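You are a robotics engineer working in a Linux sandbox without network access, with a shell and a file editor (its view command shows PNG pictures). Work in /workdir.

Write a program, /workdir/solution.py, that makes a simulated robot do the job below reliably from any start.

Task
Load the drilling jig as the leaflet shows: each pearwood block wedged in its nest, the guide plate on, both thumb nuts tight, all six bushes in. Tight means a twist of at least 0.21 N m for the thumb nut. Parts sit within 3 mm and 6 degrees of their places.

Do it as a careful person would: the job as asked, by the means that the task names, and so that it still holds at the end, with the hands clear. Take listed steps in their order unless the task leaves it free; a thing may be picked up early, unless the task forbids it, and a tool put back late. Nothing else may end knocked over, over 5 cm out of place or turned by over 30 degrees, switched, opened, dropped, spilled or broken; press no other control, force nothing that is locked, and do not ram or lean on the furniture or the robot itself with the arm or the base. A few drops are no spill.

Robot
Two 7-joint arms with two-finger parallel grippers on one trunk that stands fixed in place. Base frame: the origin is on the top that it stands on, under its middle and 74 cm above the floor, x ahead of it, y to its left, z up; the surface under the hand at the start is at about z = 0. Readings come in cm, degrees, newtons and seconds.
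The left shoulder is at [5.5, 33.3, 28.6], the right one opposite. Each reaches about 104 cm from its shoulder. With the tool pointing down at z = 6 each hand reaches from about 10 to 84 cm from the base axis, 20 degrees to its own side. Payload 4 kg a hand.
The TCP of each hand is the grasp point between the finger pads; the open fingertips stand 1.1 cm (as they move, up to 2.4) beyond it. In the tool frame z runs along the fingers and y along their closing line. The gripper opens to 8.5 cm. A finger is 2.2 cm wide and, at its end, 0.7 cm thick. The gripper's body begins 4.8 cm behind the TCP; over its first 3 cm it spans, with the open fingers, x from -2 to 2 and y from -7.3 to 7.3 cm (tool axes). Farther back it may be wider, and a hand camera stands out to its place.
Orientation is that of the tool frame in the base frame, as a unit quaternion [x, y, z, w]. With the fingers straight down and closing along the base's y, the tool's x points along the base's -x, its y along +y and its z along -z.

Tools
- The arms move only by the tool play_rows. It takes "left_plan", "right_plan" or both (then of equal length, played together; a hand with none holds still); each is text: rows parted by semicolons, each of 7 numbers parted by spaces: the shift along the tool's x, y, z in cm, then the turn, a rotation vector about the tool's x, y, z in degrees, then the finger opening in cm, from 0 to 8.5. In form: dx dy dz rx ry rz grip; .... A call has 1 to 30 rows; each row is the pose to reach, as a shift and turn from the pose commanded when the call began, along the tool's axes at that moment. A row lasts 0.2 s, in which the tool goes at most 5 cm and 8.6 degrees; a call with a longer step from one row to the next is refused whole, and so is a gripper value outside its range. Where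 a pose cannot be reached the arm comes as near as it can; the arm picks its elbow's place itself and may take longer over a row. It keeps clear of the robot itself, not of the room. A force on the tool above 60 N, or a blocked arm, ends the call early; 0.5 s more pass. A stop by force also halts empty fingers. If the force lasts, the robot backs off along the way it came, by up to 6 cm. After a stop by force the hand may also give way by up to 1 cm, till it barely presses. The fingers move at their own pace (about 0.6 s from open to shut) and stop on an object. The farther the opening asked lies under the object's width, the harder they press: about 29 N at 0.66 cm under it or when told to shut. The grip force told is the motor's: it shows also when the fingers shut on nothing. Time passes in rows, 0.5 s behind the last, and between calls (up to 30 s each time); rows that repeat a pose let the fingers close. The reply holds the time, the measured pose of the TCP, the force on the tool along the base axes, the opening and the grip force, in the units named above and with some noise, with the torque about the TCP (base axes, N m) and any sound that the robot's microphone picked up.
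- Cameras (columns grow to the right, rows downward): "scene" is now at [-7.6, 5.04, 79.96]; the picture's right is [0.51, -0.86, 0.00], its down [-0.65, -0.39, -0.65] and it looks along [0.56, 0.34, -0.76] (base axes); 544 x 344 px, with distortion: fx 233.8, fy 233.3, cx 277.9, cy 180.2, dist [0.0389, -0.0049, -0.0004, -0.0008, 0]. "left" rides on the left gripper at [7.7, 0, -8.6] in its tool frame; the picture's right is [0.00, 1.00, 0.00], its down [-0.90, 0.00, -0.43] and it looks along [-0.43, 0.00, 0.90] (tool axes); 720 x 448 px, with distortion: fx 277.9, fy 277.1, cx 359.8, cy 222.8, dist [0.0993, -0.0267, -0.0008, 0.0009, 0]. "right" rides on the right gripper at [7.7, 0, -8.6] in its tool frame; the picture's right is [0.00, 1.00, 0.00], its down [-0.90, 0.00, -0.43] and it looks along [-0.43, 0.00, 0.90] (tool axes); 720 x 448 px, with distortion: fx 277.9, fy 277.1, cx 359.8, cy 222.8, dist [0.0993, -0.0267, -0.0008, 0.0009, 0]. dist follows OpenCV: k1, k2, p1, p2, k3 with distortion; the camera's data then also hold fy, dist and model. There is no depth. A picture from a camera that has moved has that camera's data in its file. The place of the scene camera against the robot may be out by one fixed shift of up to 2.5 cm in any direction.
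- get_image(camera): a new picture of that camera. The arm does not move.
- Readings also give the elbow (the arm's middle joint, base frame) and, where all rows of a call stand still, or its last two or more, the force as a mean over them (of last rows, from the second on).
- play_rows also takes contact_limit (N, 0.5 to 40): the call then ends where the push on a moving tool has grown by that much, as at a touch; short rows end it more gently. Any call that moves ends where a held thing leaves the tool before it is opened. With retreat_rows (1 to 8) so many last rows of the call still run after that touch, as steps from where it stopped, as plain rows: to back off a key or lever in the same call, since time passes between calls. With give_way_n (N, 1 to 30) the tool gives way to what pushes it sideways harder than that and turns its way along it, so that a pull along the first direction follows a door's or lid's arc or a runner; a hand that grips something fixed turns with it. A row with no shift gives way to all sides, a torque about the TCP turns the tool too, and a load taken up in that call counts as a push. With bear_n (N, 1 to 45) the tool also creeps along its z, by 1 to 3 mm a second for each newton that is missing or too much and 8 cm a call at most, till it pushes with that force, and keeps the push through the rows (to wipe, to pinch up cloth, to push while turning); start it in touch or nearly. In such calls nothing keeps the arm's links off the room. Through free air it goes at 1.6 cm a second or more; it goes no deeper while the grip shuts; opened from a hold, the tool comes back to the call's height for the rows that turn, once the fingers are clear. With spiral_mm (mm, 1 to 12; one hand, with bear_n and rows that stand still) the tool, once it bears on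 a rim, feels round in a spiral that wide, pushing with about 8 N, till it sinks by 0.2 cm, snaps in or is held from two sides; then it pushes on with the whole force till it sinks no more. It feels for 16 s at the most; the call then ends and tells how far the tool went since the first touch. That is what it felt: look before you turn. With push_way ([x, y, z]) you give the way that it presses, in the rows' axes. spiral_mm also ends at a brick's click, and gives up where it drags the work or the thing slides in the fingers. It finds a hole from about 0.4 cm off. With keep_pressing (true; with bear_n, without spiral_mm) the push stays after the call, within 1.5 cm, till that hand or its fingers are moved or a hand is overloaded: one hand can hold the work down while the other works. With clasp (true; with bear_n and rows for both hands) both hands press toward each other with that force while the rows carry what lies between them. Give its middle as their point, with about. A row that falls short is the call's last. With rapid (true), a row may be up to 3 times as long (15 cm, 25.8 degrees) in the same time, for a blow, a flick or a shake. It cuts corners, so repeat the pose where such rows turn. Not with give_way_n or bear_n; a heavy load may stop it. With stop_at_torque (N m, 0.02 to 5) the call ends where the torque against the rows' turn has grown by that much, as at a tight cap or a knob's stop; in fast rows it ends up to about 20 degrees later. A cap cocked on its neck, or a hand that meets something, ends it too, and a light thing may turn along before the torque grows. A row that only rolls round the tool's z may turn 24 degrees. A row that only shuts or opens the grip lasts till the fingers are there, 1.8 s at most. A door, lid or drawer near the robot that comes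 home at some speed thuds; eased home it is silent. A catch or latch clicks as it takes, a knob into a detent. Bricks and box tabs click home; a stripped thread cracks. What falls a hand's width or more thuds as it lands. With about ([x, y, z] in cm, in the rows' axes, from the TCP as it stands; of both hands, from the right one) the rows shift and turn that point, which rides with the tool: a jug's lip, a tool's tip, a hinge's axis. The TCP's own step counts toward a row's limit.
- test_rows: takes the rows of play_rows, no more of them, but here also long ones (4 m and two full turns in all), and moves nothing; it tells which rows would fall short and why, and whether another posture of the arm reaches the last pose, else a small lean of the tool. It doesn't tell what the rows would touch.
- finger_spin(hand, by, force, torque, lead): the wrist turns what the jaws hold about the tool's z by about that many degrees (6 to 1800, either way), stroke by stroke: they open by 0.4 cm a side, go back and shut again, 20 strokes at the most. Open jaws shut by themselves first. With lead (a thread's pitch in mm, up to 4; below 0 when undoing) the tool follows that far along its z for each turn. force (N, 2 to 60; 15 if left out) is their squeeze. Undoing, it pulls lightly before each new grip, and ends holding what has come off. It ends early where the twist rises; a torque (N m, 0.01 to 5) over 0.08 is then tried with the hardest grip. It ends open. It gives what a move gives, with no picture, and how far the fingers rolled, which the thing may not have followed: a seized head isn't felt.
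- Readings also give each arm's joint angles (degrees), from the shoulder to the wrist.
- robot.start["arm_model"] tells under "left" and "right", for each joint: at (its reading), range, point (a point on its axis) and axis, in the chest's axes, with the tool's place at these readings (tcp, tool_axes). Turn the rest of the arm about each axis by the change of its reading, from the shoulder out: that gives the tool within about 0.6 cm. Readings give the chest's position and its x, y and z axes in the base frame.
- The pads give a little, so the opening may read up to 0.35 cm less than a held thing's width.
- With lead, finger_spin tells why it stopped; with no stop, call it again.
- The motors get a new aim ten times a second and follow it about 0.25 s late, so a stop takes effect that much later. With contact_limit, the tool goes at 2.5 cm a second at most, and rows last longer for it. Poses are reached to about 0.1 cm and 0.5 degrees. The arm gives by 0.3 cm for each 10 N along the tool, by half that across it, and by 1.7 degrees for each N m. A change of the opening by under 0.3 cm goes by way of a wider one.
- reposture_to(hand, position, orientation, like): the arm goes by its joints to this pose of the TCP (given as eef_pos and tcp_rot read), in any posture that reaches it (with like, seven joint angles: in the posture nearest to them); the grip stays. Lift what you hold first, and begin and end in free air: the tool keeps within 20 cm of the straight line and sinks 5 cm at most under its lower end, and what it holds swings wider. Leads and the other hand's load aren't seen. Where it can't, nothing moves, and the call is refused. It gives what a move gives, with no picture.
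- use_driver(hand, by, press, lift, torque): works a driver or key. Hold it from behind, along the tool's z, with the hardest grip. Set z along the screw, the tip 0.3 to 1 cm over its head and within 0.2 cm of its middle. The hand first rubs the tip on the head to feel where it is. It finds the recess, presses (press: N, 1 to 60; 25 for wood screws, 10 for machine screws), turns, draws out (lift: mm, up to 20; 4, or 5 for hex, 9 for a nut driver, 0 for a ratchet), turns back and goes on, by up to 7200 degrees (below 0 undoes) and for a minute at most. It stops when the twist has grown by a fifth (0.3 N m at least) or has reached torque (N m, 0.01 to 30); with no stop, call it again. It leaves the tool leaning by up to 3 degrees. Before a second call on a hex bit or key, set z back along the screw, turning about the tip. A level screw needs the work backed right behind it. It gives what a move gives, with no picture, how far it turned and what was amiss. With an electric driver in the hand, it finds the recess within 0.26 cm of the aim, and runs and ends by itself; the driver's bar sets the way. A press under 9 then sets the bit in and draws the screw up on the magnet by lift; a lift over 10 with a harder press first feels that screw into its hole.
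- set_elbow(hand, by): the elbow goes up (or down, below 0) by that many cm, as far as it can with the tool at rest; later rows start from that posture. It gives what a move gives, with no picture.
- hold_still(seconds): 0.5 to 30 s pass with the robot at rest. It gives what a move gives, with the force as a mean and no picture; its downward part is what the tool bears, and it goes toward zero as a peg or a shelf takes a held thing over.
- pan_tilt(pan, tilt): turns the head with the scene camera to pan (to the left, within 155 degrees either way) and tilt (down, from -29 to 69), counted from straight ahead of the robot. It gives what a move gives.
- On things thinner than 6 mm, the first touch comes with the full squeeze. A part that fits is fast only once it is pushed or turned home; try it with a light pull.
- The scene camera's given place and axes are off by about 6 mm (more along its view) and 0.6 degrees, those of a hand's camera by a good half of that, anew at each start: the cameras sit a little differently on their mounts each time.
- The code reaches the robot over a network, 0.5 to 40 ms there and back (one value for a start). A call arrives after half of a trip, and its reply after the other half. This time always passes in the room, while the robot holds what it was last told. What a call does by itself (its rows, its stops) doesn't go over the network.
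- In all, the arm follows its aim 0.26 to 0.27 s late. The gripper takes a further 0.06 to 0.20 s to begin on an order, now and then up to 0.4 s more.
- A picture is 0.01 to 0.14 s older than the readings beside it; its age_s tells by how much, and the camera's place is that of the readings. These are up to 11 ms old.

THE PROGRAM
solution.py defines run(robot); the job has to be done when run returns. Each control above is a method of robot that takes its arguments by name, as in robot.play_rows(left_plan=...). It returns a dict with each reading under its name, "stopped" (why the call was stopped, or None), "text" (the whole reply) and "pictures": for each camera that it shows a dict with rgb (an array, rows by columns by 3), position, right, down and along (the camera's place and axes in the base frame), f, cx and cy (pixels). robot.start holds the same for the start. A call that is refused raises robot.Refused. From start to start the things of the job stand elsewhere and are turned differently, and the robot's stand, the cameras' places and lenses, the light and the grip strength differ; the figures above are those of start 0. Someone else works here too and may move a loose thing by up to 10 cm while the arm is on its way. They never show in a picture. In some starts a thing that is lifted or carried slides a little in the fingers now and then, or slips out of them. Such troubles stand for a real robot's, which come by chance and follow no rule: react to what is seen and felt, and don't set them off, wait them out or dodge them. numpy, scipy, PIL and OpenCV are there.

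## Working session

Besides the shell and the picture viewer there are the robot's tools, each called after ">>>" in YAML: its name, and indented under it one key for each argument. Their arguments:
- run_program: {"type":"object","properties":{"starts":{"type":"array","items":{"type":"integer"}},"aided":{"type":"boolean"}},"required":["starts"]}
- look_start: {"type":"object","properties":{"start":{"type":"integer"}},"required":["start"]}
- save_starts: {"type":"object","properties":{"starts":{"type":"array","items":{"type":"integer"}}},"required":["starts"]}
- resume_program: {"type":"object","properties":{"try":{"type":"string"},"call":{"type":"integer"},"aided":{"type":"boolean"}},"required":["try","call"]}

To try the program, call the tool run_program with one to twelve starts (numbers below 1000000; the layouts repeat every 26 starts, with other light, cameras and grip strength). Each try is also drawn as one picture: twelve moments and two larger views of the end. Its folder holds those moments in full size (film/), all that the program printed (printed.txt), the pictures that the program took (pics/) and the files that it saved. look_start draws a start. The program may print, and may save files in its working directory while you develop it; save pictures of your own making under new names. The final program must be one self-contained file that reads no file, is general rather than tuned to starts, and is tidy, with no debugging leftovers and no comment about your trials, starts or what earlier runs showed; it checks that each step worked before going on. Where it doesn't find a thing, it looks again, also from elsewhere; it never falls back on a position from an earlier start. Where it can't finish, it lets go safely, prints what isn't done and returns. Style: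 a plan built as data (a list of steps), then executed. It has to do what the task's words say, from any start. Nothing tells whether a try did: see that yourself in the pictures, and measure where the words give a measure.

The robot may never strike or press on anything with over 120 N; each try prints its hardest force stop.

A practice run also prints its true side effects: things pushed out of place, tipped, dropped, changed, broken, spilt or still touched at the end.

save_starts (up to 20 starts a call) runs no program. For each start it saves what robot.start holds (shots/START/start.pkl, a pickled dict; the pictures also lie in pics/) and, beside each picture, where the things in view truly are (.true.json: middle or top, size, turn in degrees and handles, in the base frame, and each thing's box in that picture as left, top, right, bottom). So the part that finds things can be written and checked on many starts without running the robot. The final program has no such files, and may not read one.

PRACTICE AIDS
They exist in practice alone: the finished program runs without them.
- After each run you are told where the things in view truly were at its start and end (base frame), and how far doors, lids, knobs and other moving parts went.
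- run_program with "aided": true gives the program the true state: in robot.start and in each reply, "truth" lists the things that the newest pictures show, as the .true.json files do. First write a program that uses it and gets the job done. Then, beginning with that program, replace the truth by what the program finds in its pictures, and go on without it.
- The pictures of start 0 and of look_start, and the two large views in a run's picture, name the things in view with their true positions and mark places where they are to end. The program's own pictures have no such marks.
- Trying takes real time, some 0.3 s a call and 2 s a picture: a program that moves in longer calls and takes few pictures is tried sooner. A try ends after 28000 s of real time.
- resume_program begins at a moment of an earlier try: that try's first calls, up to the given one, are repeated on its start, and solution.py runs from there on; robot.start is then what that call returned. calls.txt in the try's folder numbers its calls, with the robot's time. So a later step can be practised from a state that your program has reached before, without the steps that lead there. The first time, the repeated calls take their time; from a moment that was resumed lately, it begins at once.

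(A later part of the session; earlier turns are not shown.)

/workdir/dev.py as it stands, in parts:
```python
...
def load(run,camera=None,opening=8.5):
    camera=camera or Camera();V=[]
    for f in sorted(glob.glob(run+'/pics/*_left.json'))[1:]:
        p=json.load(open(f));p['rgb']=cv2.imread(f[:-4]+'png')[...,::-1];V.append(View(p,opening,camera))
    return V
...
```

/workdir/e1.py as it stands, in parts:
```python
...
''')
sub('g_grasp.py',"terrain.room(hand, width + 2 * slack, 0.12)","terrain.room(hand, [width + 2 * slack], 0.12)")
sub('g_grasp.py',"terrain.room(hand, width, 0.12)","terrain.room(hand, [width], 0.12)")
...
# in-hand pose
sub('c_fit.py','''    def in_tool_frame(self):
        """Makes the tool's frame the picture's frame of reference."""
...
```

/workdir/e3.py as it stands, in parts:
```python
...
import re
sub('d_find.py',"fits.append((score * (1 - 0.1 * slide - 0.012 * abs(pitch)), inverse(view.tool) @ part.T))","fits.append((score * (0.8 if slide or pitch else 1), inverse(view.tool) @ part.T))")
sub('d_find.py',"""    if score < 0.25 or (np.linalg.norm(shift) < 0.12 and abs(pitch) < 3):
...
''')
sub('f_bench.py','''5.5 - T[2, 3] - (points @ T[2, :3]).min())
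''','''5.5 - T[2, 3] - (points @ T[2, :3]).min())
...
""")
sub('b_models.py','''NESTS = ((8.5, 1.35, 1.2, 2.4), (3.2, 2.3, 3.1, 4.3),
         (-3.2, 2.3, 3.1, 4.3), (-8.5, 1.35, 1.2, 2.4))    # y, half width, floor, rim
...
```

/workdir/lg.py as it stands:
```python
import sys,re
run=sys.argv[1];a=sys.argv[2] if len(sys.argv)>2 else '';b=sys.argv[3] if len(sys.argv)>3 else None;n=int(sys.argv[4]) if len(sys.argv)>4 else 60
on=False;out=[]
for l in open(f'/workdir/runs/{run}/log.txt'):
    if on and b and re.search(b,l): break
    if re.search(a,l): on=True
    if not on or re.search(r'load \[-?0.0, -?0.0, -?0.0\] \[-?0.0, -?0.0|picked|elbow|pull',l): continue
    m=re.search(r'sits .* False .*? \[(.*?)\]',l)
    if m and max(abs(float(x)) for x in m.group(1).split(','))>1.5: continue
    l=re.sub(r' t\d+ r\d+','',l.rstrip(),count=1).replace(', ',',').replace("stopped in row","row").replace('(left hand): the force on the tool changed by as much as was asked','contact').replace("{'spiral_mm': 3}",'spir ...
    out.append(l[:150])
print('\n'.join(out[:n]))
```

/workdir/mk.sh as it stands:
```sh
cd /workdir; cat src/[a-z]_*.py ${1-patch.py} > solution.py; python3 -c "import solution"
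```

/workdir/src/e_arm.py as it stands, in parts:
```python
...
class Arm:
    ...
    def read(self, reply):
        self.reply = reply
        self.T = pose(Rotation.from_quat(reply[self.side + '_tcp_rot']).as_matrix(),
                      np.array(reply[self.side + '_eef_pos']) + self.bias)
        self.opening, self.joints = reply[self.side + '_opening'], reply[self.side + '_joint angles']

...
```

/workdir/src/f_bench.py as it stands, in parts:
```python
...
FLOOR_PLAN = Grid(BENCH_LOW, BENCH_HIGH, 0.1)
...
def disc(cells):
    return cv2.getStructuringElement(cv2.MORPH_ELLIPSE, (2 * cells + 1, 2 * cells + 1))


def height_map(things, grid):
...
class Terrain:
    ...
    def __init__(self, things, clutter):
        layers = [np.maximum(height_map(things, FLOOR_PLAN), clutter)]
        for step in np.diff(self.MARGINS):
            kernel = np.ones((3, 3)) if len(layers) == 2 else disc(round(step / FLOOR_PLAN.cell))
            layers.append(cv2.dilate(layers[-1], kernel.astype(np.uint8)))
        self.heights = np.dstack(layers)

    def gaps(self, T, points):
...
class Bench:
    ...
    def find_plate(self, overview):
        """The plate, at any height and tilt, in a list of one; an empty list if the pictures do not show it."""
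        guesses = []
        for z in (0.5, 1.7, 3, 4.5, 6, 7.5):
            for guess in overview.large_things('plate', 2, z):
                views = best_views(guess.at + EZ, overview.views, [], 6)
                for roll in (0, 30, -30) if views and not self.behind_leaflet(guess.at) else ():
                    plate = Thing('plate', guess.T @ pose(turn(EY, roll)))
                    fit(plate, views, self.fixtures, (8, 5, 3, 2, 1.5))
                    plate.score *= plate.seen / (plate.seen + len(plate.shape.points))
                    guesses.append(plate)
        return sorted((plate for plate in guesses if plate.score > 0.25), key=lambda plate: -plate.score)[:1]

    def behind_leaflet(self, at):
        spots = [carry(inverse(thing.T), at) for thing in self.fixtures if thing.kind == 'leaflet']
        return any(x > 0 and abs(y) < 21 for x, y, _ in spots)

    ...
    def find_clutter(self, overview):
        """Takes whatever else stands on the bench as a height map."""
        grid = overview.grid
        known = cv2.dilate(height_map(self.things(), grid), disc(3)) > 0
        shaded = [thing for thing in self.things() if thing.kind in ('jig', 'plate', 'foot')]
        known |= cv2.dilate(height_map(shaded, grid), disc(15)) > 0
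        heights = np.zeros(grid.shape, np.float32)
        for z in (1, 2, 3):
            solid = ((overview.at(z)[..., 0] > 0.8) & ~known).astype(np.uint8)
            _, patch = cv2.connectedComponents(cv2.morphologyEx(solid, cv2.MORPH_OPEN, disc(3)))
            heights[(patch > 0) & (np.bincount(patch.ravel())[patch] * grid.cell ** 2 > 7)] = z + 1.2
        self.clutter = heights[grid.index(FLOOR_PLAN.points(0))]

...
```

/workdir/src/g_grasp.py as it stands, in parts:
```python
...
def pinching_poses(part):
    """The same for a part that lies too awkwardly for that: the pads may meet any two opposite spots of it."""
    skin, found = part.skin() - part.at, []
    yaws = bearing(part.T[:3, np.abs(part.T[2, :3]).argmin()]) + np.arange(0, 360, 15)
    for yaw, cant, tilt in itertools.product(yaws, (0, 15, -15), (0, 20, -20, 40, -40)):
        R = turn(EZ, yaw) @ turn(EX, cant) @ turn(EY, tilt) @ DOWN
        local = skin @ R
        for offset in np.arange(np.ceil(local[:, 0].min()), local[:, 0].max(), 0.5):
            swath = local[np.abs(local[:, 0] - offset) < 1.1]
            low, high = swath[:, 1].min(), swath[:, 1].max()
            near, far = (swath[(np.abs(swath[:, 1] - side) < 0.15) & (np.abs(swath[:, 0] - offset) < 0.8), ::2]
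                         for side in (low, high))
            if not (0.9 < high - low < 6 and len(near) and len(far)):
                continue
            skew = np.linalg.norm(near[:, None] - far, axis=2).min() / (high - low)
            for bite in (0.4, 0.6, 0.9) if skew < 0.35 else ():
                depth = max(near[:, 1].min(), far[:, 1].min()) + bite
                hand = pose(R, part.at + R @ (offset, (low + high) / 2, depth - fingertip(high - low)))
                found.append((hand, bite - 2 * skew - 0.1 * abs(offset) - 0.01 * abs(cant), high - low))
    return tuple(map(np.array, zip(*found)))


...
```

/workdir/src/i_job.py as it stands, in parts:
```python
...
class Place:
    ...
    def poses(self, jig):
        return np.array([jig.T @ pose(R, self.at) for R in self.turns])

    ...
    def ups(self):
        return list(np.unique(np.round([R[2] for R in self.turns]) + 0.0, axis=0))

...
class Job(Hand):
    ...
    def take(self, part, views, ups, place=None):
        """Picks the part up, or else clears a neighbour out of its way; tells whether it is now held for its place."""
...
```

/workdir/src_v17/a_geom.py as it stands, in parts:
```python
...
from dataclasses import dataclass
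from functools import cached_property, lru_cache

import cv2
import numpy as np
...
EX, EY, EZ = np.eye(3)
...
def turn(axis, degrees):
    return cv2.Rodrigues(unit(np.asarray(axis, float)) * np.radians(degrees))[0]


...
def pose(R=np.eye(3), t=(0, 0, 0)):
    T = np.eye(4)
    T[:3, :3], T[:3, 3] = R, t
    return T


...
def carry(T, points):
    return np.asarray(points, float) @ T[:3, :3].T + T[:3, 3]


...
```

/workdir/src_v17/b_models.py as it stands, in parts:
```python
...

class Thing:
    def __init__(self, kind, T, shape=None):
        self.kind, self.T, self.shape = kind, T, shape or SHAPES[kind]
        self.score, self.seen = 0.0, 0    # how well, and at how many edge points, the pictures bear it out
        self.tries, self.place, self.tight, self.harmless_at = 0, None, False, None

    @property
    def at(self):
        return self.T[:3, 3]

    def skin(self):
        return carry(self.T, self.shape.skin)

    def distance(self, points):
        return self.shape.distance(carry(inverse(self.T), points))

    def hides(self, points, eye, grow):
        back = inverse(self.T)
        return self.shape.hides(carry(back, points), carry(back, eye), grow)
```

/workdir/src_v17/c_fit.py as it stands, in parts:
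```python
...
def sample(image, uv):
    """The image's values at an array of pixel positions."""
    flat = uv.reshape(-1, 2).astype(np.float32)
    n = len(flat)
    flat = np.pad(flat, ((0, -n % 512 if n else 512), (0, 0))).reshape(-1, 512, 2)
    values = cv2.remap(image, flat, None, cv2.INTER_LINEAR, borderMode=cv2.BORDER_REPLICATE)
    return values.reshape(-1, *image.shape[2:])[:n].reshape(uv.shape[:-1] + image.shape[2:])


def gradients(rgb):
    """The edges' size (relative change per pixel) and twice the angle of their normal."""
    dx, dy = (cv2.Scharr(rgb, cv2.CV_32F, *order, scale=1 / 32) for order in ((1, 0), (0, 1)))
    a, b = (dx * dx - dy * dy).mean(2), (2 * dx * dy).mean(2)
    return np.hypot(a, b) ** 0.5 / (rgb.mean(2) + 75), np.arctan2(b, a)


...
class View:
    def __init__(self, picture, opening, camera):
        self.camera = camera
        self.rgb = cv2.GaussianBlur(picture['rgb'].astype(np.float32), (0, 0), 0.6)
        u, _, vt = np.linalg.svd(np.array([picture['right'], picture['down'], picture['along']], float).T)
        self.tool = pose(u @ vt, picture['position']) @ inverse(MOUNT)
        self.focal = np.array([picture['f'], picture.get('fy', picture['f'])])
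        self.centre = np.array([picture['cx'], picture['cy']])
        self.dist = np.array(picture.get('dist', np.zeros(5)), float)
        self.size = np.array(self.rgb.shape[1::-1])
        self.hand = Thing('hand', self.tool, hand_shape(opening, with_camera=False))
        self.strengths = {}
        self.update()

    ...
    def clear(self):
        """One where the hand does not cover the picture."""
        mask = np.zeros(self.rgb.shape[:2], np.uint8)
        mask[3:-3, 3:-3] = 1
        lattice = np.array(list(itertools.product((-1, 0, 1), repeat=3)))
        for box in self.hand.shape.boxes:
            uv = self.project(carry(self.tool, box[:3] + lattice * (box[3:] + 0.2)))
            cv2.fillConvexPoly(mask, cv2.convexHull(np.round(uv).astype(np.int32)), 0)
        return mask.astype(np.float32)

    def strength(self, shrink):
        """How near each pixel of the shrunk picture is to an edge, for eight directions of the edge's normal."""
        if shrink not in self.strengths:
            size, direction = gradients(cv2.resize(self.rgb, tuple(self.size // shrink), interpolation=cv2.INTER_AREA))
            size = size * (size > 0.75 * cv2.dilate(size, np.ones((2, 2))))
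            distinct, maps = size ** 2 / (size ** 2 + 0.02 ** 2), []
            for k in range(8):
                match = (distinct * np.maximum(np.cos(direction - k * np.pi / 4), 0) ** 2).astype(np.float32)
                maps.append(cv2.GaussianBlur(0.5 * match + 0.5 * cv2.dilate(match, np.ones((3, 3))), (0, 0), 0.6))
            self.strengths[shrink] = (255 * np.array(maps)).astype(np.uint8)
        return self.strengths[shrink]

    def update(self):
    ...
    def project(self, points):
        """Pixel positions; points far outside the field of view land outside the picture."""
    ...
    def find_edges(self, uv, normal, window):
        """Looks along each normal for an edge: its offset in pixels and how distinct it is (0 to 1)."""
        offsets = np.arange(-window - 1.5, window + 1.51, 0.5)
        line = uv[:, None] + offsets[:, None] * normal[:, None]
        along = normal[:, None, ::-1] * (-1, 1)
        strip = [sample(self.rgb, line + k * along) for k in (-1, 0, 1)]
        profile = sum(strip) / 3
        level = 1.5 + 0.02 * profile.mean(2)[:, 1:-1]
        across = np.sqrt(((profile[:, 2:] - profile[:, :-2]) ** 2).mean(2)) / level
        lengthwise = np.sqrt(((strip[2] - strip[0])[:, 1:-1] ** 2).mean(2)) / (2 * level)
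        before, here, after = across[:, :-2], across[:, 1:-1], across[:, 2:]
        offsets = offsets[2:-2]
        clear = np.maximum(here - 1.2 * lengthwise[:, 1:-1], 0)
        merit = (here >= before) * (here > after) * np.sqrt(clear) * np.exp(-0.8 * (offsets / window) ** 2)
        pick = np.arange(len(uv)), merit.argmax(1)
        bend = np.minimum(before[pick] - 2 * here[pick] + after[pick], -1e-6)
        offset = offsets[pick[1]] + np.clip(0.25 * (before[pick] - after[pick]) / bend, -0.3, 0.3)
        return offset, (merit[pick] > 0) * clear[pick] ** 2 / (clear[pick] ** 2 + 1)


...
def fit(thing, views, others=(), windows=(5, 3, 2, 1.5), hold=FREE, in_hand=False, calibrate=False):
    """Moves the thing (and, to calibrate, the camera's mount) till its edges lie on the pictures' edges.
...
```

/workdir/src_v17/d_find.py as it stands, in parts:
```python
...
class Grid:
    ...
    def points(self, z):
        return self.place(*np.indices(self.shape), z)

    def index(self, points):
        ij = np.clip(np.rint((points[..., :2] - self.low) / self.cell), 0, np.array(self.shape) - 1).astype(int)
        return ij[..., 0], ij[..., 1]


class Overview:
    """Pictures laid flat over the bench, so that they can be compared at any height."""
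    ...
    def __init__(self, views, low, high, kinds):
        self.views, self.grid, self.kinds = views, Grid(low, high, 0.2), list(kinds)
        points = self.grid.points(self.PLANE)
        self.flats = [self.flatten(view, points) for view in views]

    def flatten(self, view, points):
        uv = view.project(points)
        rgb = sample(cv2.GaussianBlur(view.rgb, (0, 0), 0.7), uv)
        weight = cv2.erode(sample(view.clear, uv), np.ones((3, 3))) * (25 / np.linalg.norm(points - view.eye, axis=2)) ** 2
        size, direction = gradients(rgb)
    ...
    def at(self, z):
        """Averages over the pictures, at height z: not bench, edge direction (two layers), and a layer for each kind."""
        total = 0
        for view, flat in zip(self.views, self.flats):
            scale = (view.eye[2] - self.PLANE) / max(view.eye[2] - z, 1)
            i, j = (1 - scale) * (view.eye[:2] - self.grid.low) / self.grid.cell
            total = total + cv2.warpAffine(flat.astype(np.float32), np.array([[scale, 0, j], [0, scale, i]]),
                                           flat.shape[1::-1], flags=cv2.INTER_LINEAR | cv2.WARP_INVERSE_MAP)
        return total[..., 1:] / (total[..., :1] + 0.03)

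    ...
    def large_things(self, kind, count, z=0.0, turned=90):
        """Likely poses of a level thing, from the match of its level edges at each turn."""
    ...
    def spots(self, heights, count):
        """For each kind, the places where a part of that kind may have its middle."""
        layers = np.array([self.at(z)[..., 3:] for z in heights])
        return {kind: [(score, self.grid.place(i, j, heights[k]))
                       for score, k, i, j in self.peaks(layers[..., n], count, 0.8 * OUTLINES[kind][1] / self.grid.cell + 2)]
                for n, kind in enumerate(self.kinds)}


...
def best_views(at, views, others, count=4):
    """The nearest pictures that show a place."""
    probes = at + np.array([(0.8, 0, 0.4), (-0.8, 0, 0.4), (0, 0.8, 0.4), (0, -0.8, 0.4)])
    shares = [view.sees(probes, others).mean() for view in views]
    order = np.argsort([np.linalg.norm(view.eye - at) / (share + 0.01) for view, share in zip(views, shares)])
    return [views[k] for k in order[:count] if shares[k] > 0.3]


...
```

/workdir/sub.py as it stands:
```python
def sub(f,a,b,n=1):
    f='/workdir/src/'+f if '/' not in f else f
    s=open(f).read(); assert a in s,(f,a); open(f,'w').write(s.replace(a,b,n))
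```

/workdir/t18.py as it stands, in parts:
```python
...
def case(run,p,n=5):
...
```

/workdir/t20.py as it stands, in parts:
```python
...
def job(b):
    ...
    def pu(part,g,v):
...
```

>>> resume_program:
  try: "017_start8"
  call: 383
  aided: true

```text
start 8: the program ran to its end; ended at 1052 s after 378 calls; force stops 0; side effects: none; picture: runs/021_start8/film.png
truly, at the start (base frame, cm): pearwood block middle [11.4, 63.7, 2.3], turned -21.0 degrees; locking wedge middle [40.0, 86.8, 2.0], turned 1.0 degrees; pearwood block middle [7.1, 70.6, 1.3], turned 50.0 degrees; locking wedge middle [29.0, 68.5, 2.0], turned 77.0 degrees; pearwood block middle [36.5, 95.5, 1.3], turned -89.0 degrees; locking wedge middle [20.8, 74.6, 2.0], turned -108.0 degrees; pearwood block middle [24.2, 68.1, 2.3], turned -60.0 degrees; locking wedge middle [44.8, 57.9, 2.0], turned -82.0 degrees; guide plate middle [22.1, 46.0, 1.7], turned -90.0 degrees; small drill bush middle [23.0, 27.0, 1.1], turned 148.0 degrees; small drill bush middle [31.9, 32.4, 1.9], turned -164.0 degrees; small drill bush middle [18.3, 21.5, 1.1], turned -30.0 degrees; small drill bush middle [44.0, 50.2, 1.1], turned 106.0 degrees; large drill bush middle [43.2, 35.1, 1.1], turned 56.0 degrees; large drill bush middle [44.4, 28.5, 1.1], turned 132.0 degrees; thumb nut middle [31.4, 23.6, 2.1], turned -104.0 degrees
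truly, at the end (base frame, cm): pearwood block middle [33.1, 54.5, 3.5], turned 43.0 degrees; locking wedge middle [30.3, 54.4, 3.2], turned -90.0 degrees; pearwood block middle [33.0, 42.8, 4.4], turned 0.0 degrees; locking wedge middle [30.3, 42.7, 5.1], turned 90.0 degrees; pearwood block middle [33.0, 49.2, 4.4], turned 180.0 degrees; locking wedge middle [30.3, 49.2, 5.1], turned 90.0 degrees; pearwood block middle [33.0, 37.5, 3.5], turned -98.0 degrees; locking wedge middle [30.3, 37.5, 3.2], turned -90.0 degrees; guide plate middle [33.7, 46.0, 6.5], turned -90.0 degrees; small drill bush middle [23.0, 27.0, 1.1], turned 148.0 degrees; small drill bush middle [46.1, 20.0, 1.1], turned 178.0 degrees; small drill bush middle [18.3, 21.5, 1.1], turned -30.0 degrees; small drill bush middle [44.0, 50.2, 1.1], turned 106.0 degrees; large drill bush middle [43.2, 35.1, 1.1], turned 56.0 degrees; large drill bush middle [44.4, 28.5, 1.1], turned 132.0 degrees; thumb nut middle [31.4, 23.6, 2.1], turned -104.0 degrees
The jig is loaded.
calls 377 pics 81 clock 1052 real 701
```

```bash
cd /workdir; python3 lg.py 020_start4 'inspect plate' 'zzz' 30 | cut -c1-125; python3 lg.py 021_start8 'aside|inspect wedge' '== wedge 3' 30 | cut -c1-125; python3 - <<'E'
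import pickle
L,H,S=pickle.load(open('/workdir/runs/020_start4/rec.pkl','rb'))
for i,(n,kw,r) in enumerate(L):
    if i>110 and 3.5<r.get('left_opening',0)<3.9: print(i,r['left_eef_pos'],r['left_contact_force'],r['left_wrist_torque'],r['left_gripper_force'])
E
```

```text
c114 p41 inspect plate 4 [26.61,46.56,1.0] 0.64 err [0.11,-0.04,-0.0] tilt 17/165
c116 p41 grip plate lean 15>2 w 3.83 5.03 held [-13.0,-0.0,2.1] to [22.2,46.0,1.7]
c133 p43 let go [0.04,-0.11,0.02]
c138 p43 == guide plate
c138 p43 == check
c157 p49 sits block 1 True 0.68 232 [-0.04,0.06,0.1] t2 err [0.15,0.05,0.05] tilt 92/90
c157 p49 sits block 2 True 0.72 299 [-0.03,-0.01,0.05] t1 err [0.06,-0.02,0.05] tilt 179/0
c157 p49 sits block 3 True 0.76 302 [-0.02,0.01,0.09] t1 err [0.18,-0.01,0.09] tilt 179/0
c157 p49 sits block 4 True 0.66 262 [0.0,0.05,0.05] t2 err [0.2,0.03,-0.0] tilt 91/90
c157 p49 sits wedge 1 True 0.64 234 [-0.01,-0.05,-0.08] t1 err [0.11,0.03,-0.08] tilt 1/0
c157 p49 sits wedge 2 True 0.58 315 [-0.05,0.03,0.08] t2 err [0.07,-0.08,0.08] tilt 2/0
c157 p49 sits wedge 3 True 0.62 308 [-0.04,0.08,0.06] t2 err [0.08,-0.03,0.06] tilt 1/0
c157 p49 sits wedge 4 True 0.64 173 [0.01,-0.04,0.02] t2 err [0.13,0.05,0.02] tilt 2/0
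c174 p53 inspect plate 4 [22.24,45.87,1.7] 0.67 err [0.14,-0.03,-0.0] tilt 2/180
c176 p53 grip plate lean 20>20 w 3.8 5.0 held [0.3,0.0,1.41] to [33.9,46.0,6.5]
c199 p55 sink [0.1,-0.03,-0.05]
c201 p55 let go [0.11,-0.04,-0.07]
c216 p59 sits guide plate True 0.66 1160 [0.07,0.01,-0.02] t0 err [0.15,-0.01,0.03] tilt 0/180
c104 p39 inspect wedge 2 [23.93,61.15,0.5] 0.46 err [-0.07,0.05,0.0] tilt 90/90
c104 p39 aside plate [22.1,46.1,1.7]
c117 p43 inspect plate 4 [22.03,46.02,1.68] 0.76 err [-0.07,0.02,-0.02] tilt 2/0
c119 p43 grip plate lean 10>10 w 3.8 5.0 held [-0.6,0.0,2.27] to [11.0,74.5,0.5]
c132 p45 let go [0.02,-0.02,0.41]
c135 p45 == wedge 2
c142 p47 inspect wedge 2 [24.01,61.14,0.56] 0.51 err [0.01,0.04,0.06] tilt 94/90
c144 p47 grip wedge lean 44>50 w 2.4 3.6 held [-0.6,0.0,2.41] to [21.0,72.5,2.0]
c159 p49 let go [0.03,0.12,-0.01]
c163 p49 == wedge 2
c170 p51 inspect wedge 2 [21.16,72.31,2.0] 0.47 err [-0.04,0.01,0.0] tilt 180/180
c172 p51 grip wedge lean 50>40 w 1.0 2.2 held [0.3,0.0,2.53] to [21.0,72.5,1.2]
c186 p53 let go [-0.04,0.15,0.04]
c190 p53 == wedge 2
c197 p55 inspect wedge 2 [20.93,72.63,1.2] 0.41 err [-0.07,0.03,0.0] tilt 90/90
c199 p55 grip wedge lean 50>40 w 1.0 2.2 held [1.2,0.0,3.53] to [30.3,49.3,5.1]
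c218 p57 sink [-0.05,0.01,0.04]
c221 p57 let go [0.01,-0.03,0.04]
c230 p59 sits wedge 2 True 0.72 170 [-0.02,-0.02,-0.01] t1 err [-0.05,0.04,-0.01] tilt 1/0
124 [25.98, 59.58, 2.94] [0.3, 0.5, 0.1] [-0.05, 0.0, 0.09] 33.7
125 [26.06, 59.55, 5.45] [-0.8, -0.3, -2.2] [0.1, 0.0, -0.1] 34.0
126 [25.89, 59.57, 10.85] [-2.6, -0.8, -3.4] [0.28, 0.21, -0.56] 33.9
127 [22.26, 59.02, 10.8] [0.5, -0.8, -1.7] [-0.16, -0.08, 0.14] 33.5
128 [22.15, 58.95, 5.21] [0.0, -0.1, -1.5] [-0.1, -0.04, 0.09] 33.7
130 [22.06, 59.09, 4.44] [-0.1, -1.2, 0.0] [-0.16, -0.09, 0.09] 33.5
131 [22.23, 59.09, 4.39] [0.3, -0.2, -0.7] [-0.14, -0.03, -0.1] 33.7
132 [22.13, 58.9, 3.82] [0.6, -0.8, 0.7] [-0.18, -0.08, -0.01] 33.8
187 [22.07, 46.14, 3.09] [-0.3, 0.3, 0.0] [-0.17, 0.01, -0.01] 33.2
188 [22.0, 46.16, 5.69] [-0.3, 0.4, -2.7] [-0.04, 0.0, 0.01] 33.8
189 [21.95, 46.21, 11.55] [0.3, -0.6, -3.6] [0.0, 0.0, 0.01] 34.0
190 [33.68, 46.32, 11.64] [0.3, -0.1, -3.1] [0.02, 0.01, -0.01] 33.7
191 [33.74, 46.19, 11.54] [0.4, -0.7, -2.3] [0.02, 0.03, -0.01] 33.4
193 [33.79, 46.28, 10.38] [-0.6, 0.4, -2.4] [0.01, 0.06, 0.01] 34.0
194 [33.81, 46.29, 10.42] [0.1, -0.2, -2.4] [0.04, 0.02, -0.01] 33.5
195 [33.65, 46.25, 10.42] [-0.4, 0.8, -2.6] [0.02, 0.04, 0.01] 33.5
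196 [33.73, 46.32, 10.34] [0.3, 0.3, -3.6] [-0.02, 0.03, -0.01] 33.6
197 [33.73, 46.29, 10.38] [-0.7, -0.3, -2.3] [-0.03, 0.0, 0.02] 34.2
198 [33.84, 46.23, 7.89] [-0.2, 0.3, -1.9] [-0.02, 0.0, -0.08] 33.9
199 [33.85, 46.23, 7.87] [-3.0, -0.2, 7.4] [-0.02, -0.03, -0.07] 33.5
200 [33.85, 46.23, 7.87] [-1.6, 0.1, 2.4] [0.02, -0.03, -0.1] 33.7
```

```bash
cd /workdir; cat > /tmp/e.py <<'E'
from sub import sub
sub('g_grasp.py','itertools.product(yaws, (0, 15, -15), (0, 20, -20, 40, -40))','itertools.product(yaws, range(-36, 37, 6), (0, 25, -25))')
sub('g_grasp.py','''            skew = np.linalg.norm(near[:, None] - far, axis=2).min() / (high - low)
            for bite in (0.4, 0.6, 0.9) if skew < 0.35 else ():
''','''            facing = np.sum(np.linalg.norm(near[:, None] - far, axis=2).min(1) < 0.25)
            for bite in (0.4, 0.6, 0.9) if facing > 5 else ():
''')
sub('g_grasp.py','bite - 2 * skew - 0.1 * abs(offset) - 0.01 * abs(cant)','bite + min(facing, 15) / 15 - 0.1 * abs(offset)')
sub('g_grasp.py','the pads may meet any two opposite spots of it.','the pads may meet any two of its faces, anywhere.')
E
PYTHONPATH=. python3 /tmp/e.py; cat > t21.py <<'E'
from t20 import *
def once(J,part,pl):
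    t0=time.time();part.tries+=1
    try: J.take(part,[],pl.ups(),pl)
    except Mishap as m: print('  ',m)
    print('   %.0fs'%(time.time()-t0))
for run,p,near in (('017_start5',94,(33,46,5)),('017_start2',122,(33,46,5)),('017_start4',160,(30,46,5)),('017_start21',98,(30,46,5))):
    b,V,tr=case(run,p);near=np.array(near,float);part=b.find_plate(Overview(V,near-28,near+28,[]))[0];b.parts.append(part);J=job(b);print(run,part.at.round(2));once(J,part,J.places[8])
b,V,tr=case('017_start11',106);J=job(b)
for pl in J.places[8:-1]:
    t=Thing(pl.kind,pl.poses(b.jig)[0]);t.place=pl;b.parts.append(t)
for kind,at in (('large bush',(40,64.7,1.5)),('large bush',(38.8,56,1.5)),('small bush',(38.1,55,.8)),('nut',(38.7,55,1.4))):
   for yaw in (0,35,90):
    part=Thing(kind,pose(turn(EZ,yaw)@turn(EX,90),at));b.parts.append(part);print(kind,at,yaw);once(J,part,J.places[-1]);b.parts.remove(part)
E
timeout 550 python3 -u t21.py
```

```text
017_start5 [31.04 46.5   7.16]
  pick plate hand [32.  46.3  8.9] closing [ 0.87  0.01 -0.5 ] lean 38>25 w 3.8 4.2 [ 1.   -0.    1.71] to [22.1 46.1  1.7] [0. 0. 1.]
   2s
017_start2 [30.99 46.33  7.16]
  pick plate hand [32.2 45.8  9.2] closing [-0.87 -0.01  0.5 ] lean 38>25 w 3.8 5.0 [0.5  0.   2.32] to [22.  46.   1.7] [0. 0. 1.]
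   2s
017_start4 [26.59 46.55  0.97]
  pick plate hand [26.2 60.6  3. ] closing [ 0.98 -0.    0.21] lean 12>4 w 3.9 5.1 [-14.    -0.     2.03] to [22.2 46.   1.7] [0. 0. 1.]
   2s
017_start21 [26.48 46.61  1.03]
  pick plate hand [26.  60.6  3. ] closing [0.98 0.01 0.21] lean 12>5 w 3.9 5.1 [-14.     0.     1.99] to [22.  45.9  1.7] [0. 0. 1.]
   2s
large bush (40, 64.7, 1.5) 0
  pick large bush hand [40.  64.7  4.1] closing [-0. -1.  0.] lean 0>0 w 2.2 3.4 [0.   0.   2.59] to [20.  76.   1.5] [ 1.  -0.3  0. ]
   4s
large bush (40, 64.7, 1.5) 35
  pick large bush hand [40.9 63.4  2.9] closing [-0.82 -0.57 -0.  ] lean 40>50 w 3.0 4.2 [-0.3   0.    2.08] to [20.  76.   1.1] [0. 0. 1.]
   2s
large bush (40, 64.7, 1.5) 90
  pick large bush hand [40.6 64.7  3.3] closing [-0. -1.  0.] lean 0>0 w 3.0 4.2 [-0.6   0.    1.84] to [20.  76.   1.5] [-1.   0.3  0. ]
   2s
large bush (38.8, 56, 1.5) 0
  pick large bush hand [38.8 56.   4.1] closing [-0. -1.  0.] lean 0>0 w 2.2 3.4 [0.   0.   2.59] to [20.  76.   1.5] [ 1.  -0.3  0. ]
   1s
large bush (38.8, 56, 1.5) 35
  pick large bush hand [40.1 54.1  2.9] closing [-0.82 -0.57 -0.  ] lean 40>50 w 3.0 3.4 [-0.9   0.    2.53] to [20.  76.   1.1] [0. 0. 1.]
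   2s
large bush (38.8, 56, 1.5) 90
  pick large bush hand [40.1 56.   3.1] closing [-0. -1.  0.] lean 30>60 w 3.0 4.2 [-0.3   0.    2.08] to [20.  76.   1.1] [0. 0. 1.]
   2s
small bush (38.1, 55, 0.8) 0
  pick small bush hand [38.6 55.   2.8] closing [-0. -1.  0.] lean 0>0 w 2.2 3.4 [-0.5   0.    1.99] to [14.  74.   0.8] [ 1.  -0.2  0. ]
   1s
small bush (38.1, 55, 0.8) 35
  pick small bush hand [39.  55.   2.8] closing [ 0.09 -1.   -0.  ] lean 25>25 w 2.6 3.8 [ 0.   -0.07  2.21] to [14.  74.   0.8] [ 1.  -0.2  0. ]
   1s
small bush (38.1, 55, 0.8) 90
  pick small bush hand [39.6 55.   2.8] closing [-0. -1.  0.] lean 30>60 w 1.6 2.8 [-0.3   0.    2.46] to [14.  74.   1.1] [0. 0. 1.]
   3s
nut (38.7, 55, 1.4) 0
  pick nut hand [38.7 55.   3.8] closing [-0. -1.  0.] lean 0>0 w 1.5 2.7 [0.   0.   2.42] to [20.  76.   1.4] [ 1.  -0.3  0. ]
   1s
nut (38.7, 55, 1.4) 35
  pick nut hand [39.5 55.6  3.6] closing [ 0.57 -0.82 -0.  ] lean 25>25 w 1.5 2.2 [-0.    0.    2.42] to [20.  76.   1.4] [ 1.  -0.3  0. ]
   1s
nut (38.7, 55, 1.4) 90
  pick nut hand [39.  55.   3.3] closing [-0. -1.  0.] lean 0>0 w 2.8 4.0 [-0.3   0.    1.86] to [20.  76.   1.4] [-1.   0.3  0. ]
   1s
```

```bash
cd /workdir; sh mk.sh; grep -c INJECT solution.py
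```

```text
0
```

>>> run_program:
  starts: [6,7,9,10,17,18,20,22,25,15,38,29]
  aided: true

```text
start 6: the simulator could not run this start; take another

start 7: the simulator could not run this start; take another

start 9: the program did not end by itself; ended at 65 s after 46 calls; force stops 0; side effects: none; picture: runs/022_start9/film.png
truly, at the start (base frame, cm): pearwood block middle [11.4, 70.8, 2.3], turned -24.0 degrees; locking wedge middle [40.3, 74.8, 2.0], turned 106.0 degrees; pearwood block middle [8.7, 92.1, 1.3], turned -47.0 degrees; locking wedge middle [14.9, 86.2, 2.0], turned 57.0 degrees; pearwood block middle [43.9, 50.3, 1.3], turned 166.0 degrees; locking wedge middle [43.9, 81.4, 2.0], turned 60.0 degrees; pearwood block middle [43.1, 66.9, 2.3], turned -27.0 degrees; locking wedge middle [30.0, 61.6, 2.8], turned -104.0 degrees; guide plate middle [22.1, 46.0, 1.7], turned -90.0 degrees; small drill bush middle [6.8, 17.3, 1.1], turned 99.0 degrees; small drill bush middle [50.5, 21.4, 1.1], turned -14.0 degrees; small drill bush middle [41.3, 41.5, 1.1], turned -13.0 degrees; large drill bush middle [45.8, 31.1, 1.1], turned -162.0 degrees; large drill bush middle [11.5, 25.4, 1.1], turned 97.0 degrees; thumb nut middle [28.3, 23.3, 2.6], turned -69.0 degrees; thumb nut middle [36.8, 18.4, 3.0], turned -83.0 degrees
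truly, at the end (base frame, cm): pearwood block middle [11.4, 70.8, 2.3], turned -24.0 degrees; locking wedge middle [40.3, 74.8, 2.0], turned 106.0 degrees; pearwood block middle [8.7, 92.1, 1.3], turned -47.0 degrees; locking wedge middle [14.9, 86.2, 2.0], turned 57.0 degrees; pearwood block middle [43.9, 50.3, 1.3], turned 166.0 degrees; locking wedge middle [43.9, 81.4, 2.0], turned 60.0 degrees; pearwood block middle [43.1, 66.9, 2.3], turned -27.0 degrees; locking wedge middle [30.0, 61.6, 2.8], turned -104.0 degrees; guide plate middle [22.1, 46.0, 1.7], turned -90.0 degrees; small drill bush middle [6.8, 17.3, 1.1], turned 99.0 degrees; small drill bush middle [50.5, 21.4, 1.1], turned -14.0 degrees; small drill bush middle [41.3, 41.5, 1.1], turned -13.0 degrees; large drill bush middle [45.8, 31.1, 1.1], turned -162.0 degrees; large drill bush middle [11.5, 25.4, 1.1], turned 97.0 degrees; thumb nut middle [28.3, 23.3, 2.6], turned -69.0 degrees; thumb nut middle [36.8, 18.4, 3.0], turned -83.0 degrees

start 10: the simulator could not run this start; take another

start 17: the simulator could not run this start; take another

start 18: the simulator could not run this start; take another

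start 20: the simulator could not run this start; take another

start 22: the program ran to its end; ended at 1956 s after 941 calls; force stops 0; side effects: none; picture: runs/022_start22/film.png
truly, at the start (base frame, cm): pearwood block middle [23.2, 72.8, 2.3], turned 20.0 degrees; locking wedge middle [35.6, 81.0, 2.0], turned 62.0 degrees; pearwood block middle [39.6, 66.7, 1.3], turned -87.0 degrees; locking wedge middle [13.0, 78.6, 2.0], turned -177.0 degrees; pearwood block middle [4.9, 48.2, 1.3], turned -93.0 degrees; locking wedge middle [7.1, 68.9, 2.0], turned 47.0 degrees; pearwood block middle [31.8, 69.8, 2.3], turned -49.0 degrees; locking wedge middle [15.0, 85.2, 2.0], turned -28.0 degrees; guide plate middle [22.1, 46.0, 1.7], turned -90.0 degrees; small drill bush middle [6.5, 23.1, 1.1], turned 143.0 degrees; small drill bush middle [15.9, 36.5, 1.1], turned 56.0 degrees; small drill bush middle [14.1, 28.7, 1.1], turned 162.0 degrees; small drill bush middle [25.3, 14.7, 1.1], turned 33.0 degrees; large drill bush middle [16.4, 49.0, 1.1], turned -11.0 degrees; large drill bush middle [42.2, 39.5, 1.1], turned 121.0 degrees; thumb nut middle [36.7, 23.5, 3.0], turned -90.0 degrees
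truly, at the end (base frame, cm): pearwood block middle [33.0, 37.5, 3.5], turned 51.0 degrees; locking wedge middle [30.3, 49.2, 5.1], turned 90.0 degrees; pearwood block middle [33.1, 49.2, 4.4], turned -90.0 degrees; locking wedge middle [30.3, 42.7, 5.1], turned -90.0 degrees; pearwood block middle [33.0, 42.8, 4.4], turned 180.0 degrees; locking wedge middle [30.3, 37.5, 3.2], turned -90.0 degrees; pearwood block middle [33.0, 54.5, 3.5], turned -179.0 degrees; locking wedge middle [30.3, 54.4, 3.2], turned -90.0 degrees; guide plate middle [33.8, 45.9, 6.5], turned -90.0 degrees; small drill bush middle [33.8, 47.9, 7.0], turned -35.0 degrees; small drill bush middle [33.8, 44.0, 7.0], turned 47.0 degrees; small drill bush middle [33.8, 50.4, 7.0], turned -134.0 degrees; small drill bush middle [33.8, 41.5, 7.0], turned 62.0 degrees; large drill bush middle [33.8, 54.4, 7.0], turned -26.0 degrees; large drill bush middle [33.8, 37.4, 7.0], turned 155.0 degrees; thumb nut middle [33.8, 32.0, 7.7], turned -97.0 degrees
The jig is loaded.
calls 941 pics 173 clock 1956 real 2343

start 25: the simulator could not run this start; take another

start 15: the simulator could not run this start; take another

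start 38: the simulator could not run this start; take another

start 29: the simulator could not run this start; take another
```

```bash
cd /workdir; ls -d runs/022* runs/023* 2>/dev/null; ls -la runs/022_start9 runs/022_start22 | head -30; cat runs/022_start9/printed.txt; tail -3 runs/022_start9/calls.txt; df -h /workdir /tmp | cat; du -sh runs; free -g; ps aux --sort=-%cpu | head -5 | cut -c1-150
```

```text
runs/022_start10
runs/022_start15
runs/022_start17
runs/022_start18
runs/022_start20
runs/022_start22
runs/022_start25
runs/022_start29
runs/022_start38
runs/022_start6
runs/022_start7
runs/022_start9
runs/022_start22:
total 5460
drwxr-xr-x  4 agent agent    4096 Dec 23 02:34 .
drwxr-xr-x 58 agent agent    4096 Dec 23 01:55 ..
-rw-r--r--  1 agent agent   21001 Jan  1  1970 calls.txt
drwxr-xr-x  2 agent agent    4096 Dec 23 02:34 film
-rw-r--r--  1 agent agent 1552832 Jan  1  1970 film.png
-rw-r--r--  1 agent agent   15648 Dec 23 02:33 log.txt
drwxr-xr-x  2 agent agent   12288 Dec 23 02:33 pics
-rw-r--r--  1 agent agent      59 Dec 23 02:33 printed.txt
-rw-r--r--  1 agent agent 3860519 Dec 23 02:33 rec.pkl
-rw-r--r--  1 agent agent  101542 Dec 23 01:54 solution.py

runs/022_start9:
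total 1676
drwxr-xr-x  4 agent agent    4096 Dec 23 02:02 .
drwxr-xr-x 58 agent agent    4096 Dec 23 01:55 ..
-rw-r--r--  1 agent agent     909 Jan  1  1970 calls.txt
drwxr-xr-x  2 agent agent    4096 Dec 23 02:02 film
-rw-r--r--  1 agent agent 1589847 Jan  1  1970 film.png
drwxr-xr-x  2 agent agent    4096 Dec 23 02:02 pics
-rw-r--r--  1 agent agent       0 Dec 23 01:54 printed.txt
-rw-r--r--  1 agent agent  101542 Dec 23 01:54 solution.py
44 63.5 s get_image
45 65.4 s play_rows
46 65.4 s get_image
Filesystem      Size  Used Avail Use% Mounted on
/dev/vda        252G  4.1G   78G   5% /
/dev/vda        252G  4.1G   78G   5% /
2.5G	runs
               total        used        free      shared  buff/cache   available
Mem:               3           0           3           0           0           3
Swap:              0           0           0
USER       PID %CPU %MEM    VSZ   RSS TTY      STAT START   TIME COMMAND
root         1  0.4  0.3  66772 14124 ?        S<Ll Dec22   2:27 /process_api --firecracker-init --addr 0.0.0.0:2024 --max-ws-buffer-size 32768 --bloc
root        51  0.3  0.0      0     0 ?        S    Dec22   1:52 [kswapd0]
root     32087  0.2  0.0      0     0 ?        I    02:09   0:05 [kdamond.0]
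```

```bash
cd /workdir; grep -E "plate" runs/022_start22/log.txt | cut -c1-110; cat > /tmp/e.py <<'E'
from sub import sub
sub('c_fit.py','values = cv2.remap(image, flat,','values = cv2.remap(np.float32(image), flat,')
sub('c_fit.py',"self.rgb = cv2.GaussianBlur(picture['rgb'].astype(np.float32), (0, 0), 0.6)","self.rgb = cv2.GaussianBlur(np.uint8(picture['rgb']), (0, 0), 0.6)")
sub('c_fit.py','''        self.strengths = {}
''','')
sub('c_fit.py','return mask.astype(np.float32)','return mask')
sub('c_fit.py','''    def strength(self, shrink):
        """How near each pixel of the shrunk picture is to an edge, for eight directions of the edge's normal."""
        if shrink not in self.strengths:
            size, direction = gradients(cv2.resize(self.rgb, tuple(self.size // shrink), interpolation=cv2.INTER_AREA))
            size = size * (size > 0.75 * cv2.dilate(size, np.ones((2, 2))))
            distinct, maps = size ** 2 / (size ** 2 + 0.02 ** 2), []
            for k in range(8):
                match = (distinct * np.maximum(np.cos(direction - k * np.pi / 4), 0) ** 2).astype(np.float32)
                maps.append(cv2.GaussianBlur(0.5 * match + 0.5 * cv2.dilate(match, np.ones((3, 3))), (0, 0), 0.6))
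            self.strengths[shrink] = (255 * np.array(maps)).astype(np.uint8)
        return self.strengths[shrink]
''','''    @lru_cache(maxsize=8)
    def strength(self, shrink):
        """How near each pixel of the shrunk picture is to an edge, for eight directions of the edge's normal."""
        size, direction = gradients(cv2.resize(np.float32(self.rgb), tuple(self.size // shrink), interpolation=cv2.INTER_AREA))
        size = size * (size > 0.75 * cv2.dilate(size, np.ones((2, 2))))
        distinct, maps = size ** 2 / (size ** 2 + 0.02 ** 2), []
        for k in range(8):
            match = np.float32(distinct * np.maximum(np.cos(direction - k * np.pi / 4), 0) ** 2)
            maps.append(np.uint8(127.5 * cv2.GaussianBlur(match + cv2.dilate(match, np.ones((3, 3))), (0, 0), 0.6)))
        return np.array(maps)
''')
sub('c_fit.py','strip = [sample(self.rgb, line + k * along) for k in (-1, 0, 1)]','strip = sample(self.rgb, np.array([line - along, line, line + along]))')
sub('d_find.py','''        self.flats = [self.flatten(view, points) for view in views]

    def flatten(self, view, points):
        uv = view.project(points)
        rgb = sample(cv2.GaussianBlur(view.rgb, (0, 0), 0.7), uv)
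''','''        self.flats = []
        for view in views:
            j, i, columns, rows = cv2.boundingRect(np.uint8(sample(view.clear, view.project(points))))
            if min(rows, columns) > 8:
                self.flats.append((view, (i, j), self.flatten(view, points[i:i + rows, j:j + columns])))

    def flatten(self, view, points):
        uv = view.project(points)
        rgb = sample(cv2.GaussianBlur(np.float32(view.rgb), (0, 0), 0.7), uv)
''')
sub('d_find.py','''        total = 0
        for view, flat in zip(self.views, self.flats):
            scale = (view.eye[2] - self.PLANE) / max(view.eye[2] - z, 1)
            i, j = (1 - scale) * (view.eye[:2] - self.grid.low) / self.grid.cell
            total = total + cv2.warpAffine(flat.astype(np.float32), np.array([[scale, 0, j], [0, scale, i]]),
                                           flat.shape[1::-1], flags=cv2.INTER_LINEAR | cv2.WARP_INVERSE_MAP)
''','''        total = np.zeros((*self.grid.shape, 4 + len(self.kinds)), np.float32)
        for view, corner, flat in self.flats:
            scale = (view.eye[2] - self.PLANE) / max(view.eye[2] - z, 1)
            i, j = (1 - scale) * (view.eye[:2] - self.grid.low) / self.grid.cell - corner
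            total += cv2.warpAffine(np.float32(flat), np.array([[scale, 0, j], [0, scale, i]]),
                                    self.grid.shape[::-1], flags=cv2.INTER_LINEAR | cv2.WARP_INVERSE_MAP)
''')
sub('d_find.py',"layers = np.array([self.at(z)[..., 3:] for z in heights])","layers = np.array([self.at(z)[..., 3:].copy() for z in heights])")
sub('f_bench.py','''        layers = [np.maximum(height_map(things, FLOOR_PLAN), clutter)]
        for step in np.diff(self.MARGINS):
            kernel = np.ones((3, 3)) if len(layers) == 2 else disc(round(step / FLOOR_PLAN.cell))
            layers.append(cv2.dilate(layers[-1], kernel.astype(np.uint8)))
        self.heights = np.dstack(layers)
''','''        self.heights = np.zeros((*FLOOR_PLAN.shape, len(self.MARGINS)), np.float16)
        layer = np.maximum(height_map(things, FLOOR_PLAN), clutter)
        for n, step in enumerate(np.diff(self.MARGINS, prepend=0)):
            layer = cv2.dilate(layer, np.ones((3, 3), np.uint8) if n == 2 else disc(round(step / FLOOR_PLAN.cell)))
            self.heights[..., n] = layer
''')
sub('f_bench.py','self.clutter = heights[grid.index(FLOOR_PLAN.points(0))]','self.clutter = cv2.resize(heights, FLOOR_PLAN.shape[::-1], interpolation=cv2.INTER_NEAREST)')
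sub('f_bench.py','''        guesses = []
        for z in (0.5, 1.7, 3, 4.5, 6, 7.5):
            for guess in overview.large_things('plate', 2, z):
                views = best_views(guess.at + EZ, overview.views, [], 6)
                for roll in (0, 30, -30) if views and not self.behind_leaflet(guess.at) else ():
                    plate = Thing('plate', guess.T @ pose(turn(EY, roll)))
                    fit(plate, views, self.fixtures, (8, 5, 3, 2, 1.5))
                    plate.score *= plate.seen / (plate.seen + len(plate.shape.points))
                    guesses.append(plate)
        return sorted((plate for plate in guesses if plate.score > 0.25), key=lambda plate: -plate.score)[:1]
''','''        def fitted(T, views):
            plate = Thing('plate', T)
            fit(plate, views, self.fixtures, (8, 5, 3, 2, 1.5))
            plate.score *= plate.seen / (plate.seen + len(plate.shape.points)) * (not self.behind_leaflet(plate.at))
            return plate

        def nearest(T):
            return list(dict.fromkeys(view for y in (-12, 12) for view in best_views(carry(T, (0, y, 1)), overview.views, [], 3)))
        guesses = [guess.T for z in (0.5, 1.7, 3, 4.5, 6, 7.5) for guess in overview.large_things('plate', 2, z)]
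        best = max((fitted(T @ pose(turn(EY, roll)), nearest(T)) for T in guesses for roll in (0, 30, -30)), key=by_score)
        best = max((fitted(best.T @ pose(t=y * EY), nearest(best.T)) for y in np.arange(-7, 7.1, 0.7)), key=by_score)
        return [best] if best.score > 0.25 else []
''')
sub('b_models.py','''class Thing:''','''by_score = attrgetter('score')


class Thing:''')
sub('a_geom.py','from functools import cached_property, lru_cache\n','from functools import cached_property, lru_cache\nfrom operator import attrgetter\n')
import re
for f in ('d_find.py','f_bench.py'):
    s=open('src/'+f).read()
    s=re.sub(r'key=lambda (\w+): -\1\.score\)','key=by_score, reverse=True)',s);s=re.sub(r'key=lambda (\w+): \1\.score\)','key=by_score)',s)
    open('src/'+f,'w').write(s)
E
PYTHONPATH=. python3 /tmp/e.py; grep -n "\.rgb" src/*.py | cut -c1-150; python3 t22.py; python3 t19.py
```

```text
c76 p31 t204 r921   plate [22.1, 46.0, 1.7] t0 0.59
c408 p85 t740 r1333 == guide plate
c425 p89 t764 r1355 inspect plate 4 [22.07, 45.95, 1.74] 0.76 err [-0.03, -0.05, 0.04] tilt 1/0
c427 p89 t764 r1357 grip plate lean 20>20 w 3.8 5.0 held [0.3, 0.0, 1.41] to [33.7, 46.0, 6.5]
c461 p95 t818 r1397 sits guide plate True 0.75 1228 [-0.02, -0.08, -0.04] t1 err [-0.1, -0.01, 0.01] tilt 1/0
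src/c_fit.py:33:        self.rgb = cv2.GaussianBlur(np.uint8(picture['rgb']), (0, 0), 0.6)
src/c_fit.py:39:        self.size = np.array(self.rgb.shape[1::-1])
src/c_fit.py:46:        mask = np.zeros(self.rgb.shape[:2], np.uint8)
src/c_fit.py:57:        size, direction = gradients(cv2.resize(np.float32(self.rgb), tuple(self.size // shrink), interpolation=cv2.INTER_AREA))
src/c_fit.py:112:        strip = sample(self.rgb, np.array([line - along, line, line + along]))
src/d_find.py:57:        rgb = sample(cv2.GaussianBlur(np.float32(view.rgb), (0, 0), 0.7), uv)
src/d_find.py:186:    values = [colour_match(part.kind, tints(sample(view.rgb, view.project(points[view.sees(points, others)])), view.camera))
src/i_job.py:73:        self.arm.camera.bench = np.median(np.vstack([view.rgb[20:240:8, 20:700:8].reshape(-1, 3) for view in views]), 0)
import peak 91 MB now 90 MB 1s
views peak 139 MB now 138 MB 1s
jig peak 199 MB now 167 MB 5s
stock peak 236 MB now 237 MB 27s
stock2 peak 248 MB now 248 MB 50s
[('foot', [6.0, 33.0, 0.0], 0.0), ('jig', [33.7, 46.0, -0.0], 0.69), ('nut board', [29.5, 21.0, -0.0], 0.61), ('slot board', [26.4, 83.8, 0.0], 0.56), ('leaflet', [50.1, 37.1, 0.0], 0.35), ('stand', [22.0, 46.0, 1.8], 0.0), ('plate', [22.0, 46.0, 1.8], 0.36), ('block', [4.8, 48.2, 1.3], np.float64(0.62)), ('block', [39.5, 66.7, 1.3], np.float64(0.58)), ('block', [23.1, 72.8, 2.3], np.float64(0.57)), ('block', [31.7, 69.8, 2.3], np.float64(0.56)), ('wedge', [12.9, 78.5, 2.0], np.float64(0.54)), ('wedge', [35.5, 81.0, 2.0], np.float64(0.51)), ('wedge', [14.9, 85.1, 2.0], np.float64(0.5)), ('wedge', [7.0, 68.9, 2.0], np.float64(0.39)), ('nut', [36.6, 18.5, 3.0], np.float64(0.38)), ('nut', [36.7, 23.5, 3.0], np.float64(0.37)), ('large bush', [16.4, 49.0, 1.1], np.float64(0.45)), ('large bush',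 [41.9, 39.7, 1.3], np.float64(0.35)), ('small bush', [25.3, 14.7, 1.1], np.float64(0.49)), ('small bush', [6.4, 23.1, 1.1], np.float64(0.47)), ('small bush', [14.0, 28.7, 1.1], np.float64(0.43)), ('small bush', [15.8, 36.4, 1.1], np.float64(0.42))]
terrain peak 248 MB now 248 MB 50s
runs/016_start13 112 ([22.1, 45.9, 1.7], 0) [([22.0, 46.0, 1.7], 1, 0.53)] 5s
runs/017_start11 106 ([23.2, 56.2, 1.7], 0) [([23.2, 56.0, 1.7], 0, 0.59)] 5s
runs/017_start11 120 ([24.4, 56.3, 1.5], 1) [([24.4, 56.1, 1.5], 2, 0.58)] 5s
runs/017_start16 110 ([21.5, 56.0, 1.7], 0) [([21.3, 56.0, 1.7], 1, 0.57)] 5s
runs/017_start2 108 ([22.7, 46.0, 1.7], 0) [([22.7, 45.9, 1.7], 1, 0.56)] 5s
runs/017_start2 122 ([31.1, 46.4, 7.1], 32) [([31.0, 46.3, 7.2], 28, 0.47)] 5s
runs/017_start21 98 ([26.6, 46.7, 1.0], 165) [([26.5, 46.6, 1.0], 16, 0.5)] 4s
runs/017_start4 160 ([26.5, 46.6, 1.0], 165) [([26.6, 46.5, 1.0], 15, 0.47)] 4s
runs/017_start5 94 ([31.1, 46.5, 7.1], 32) [([31.0, 46.5, 7.2], 31, 0.5)] 4s
```

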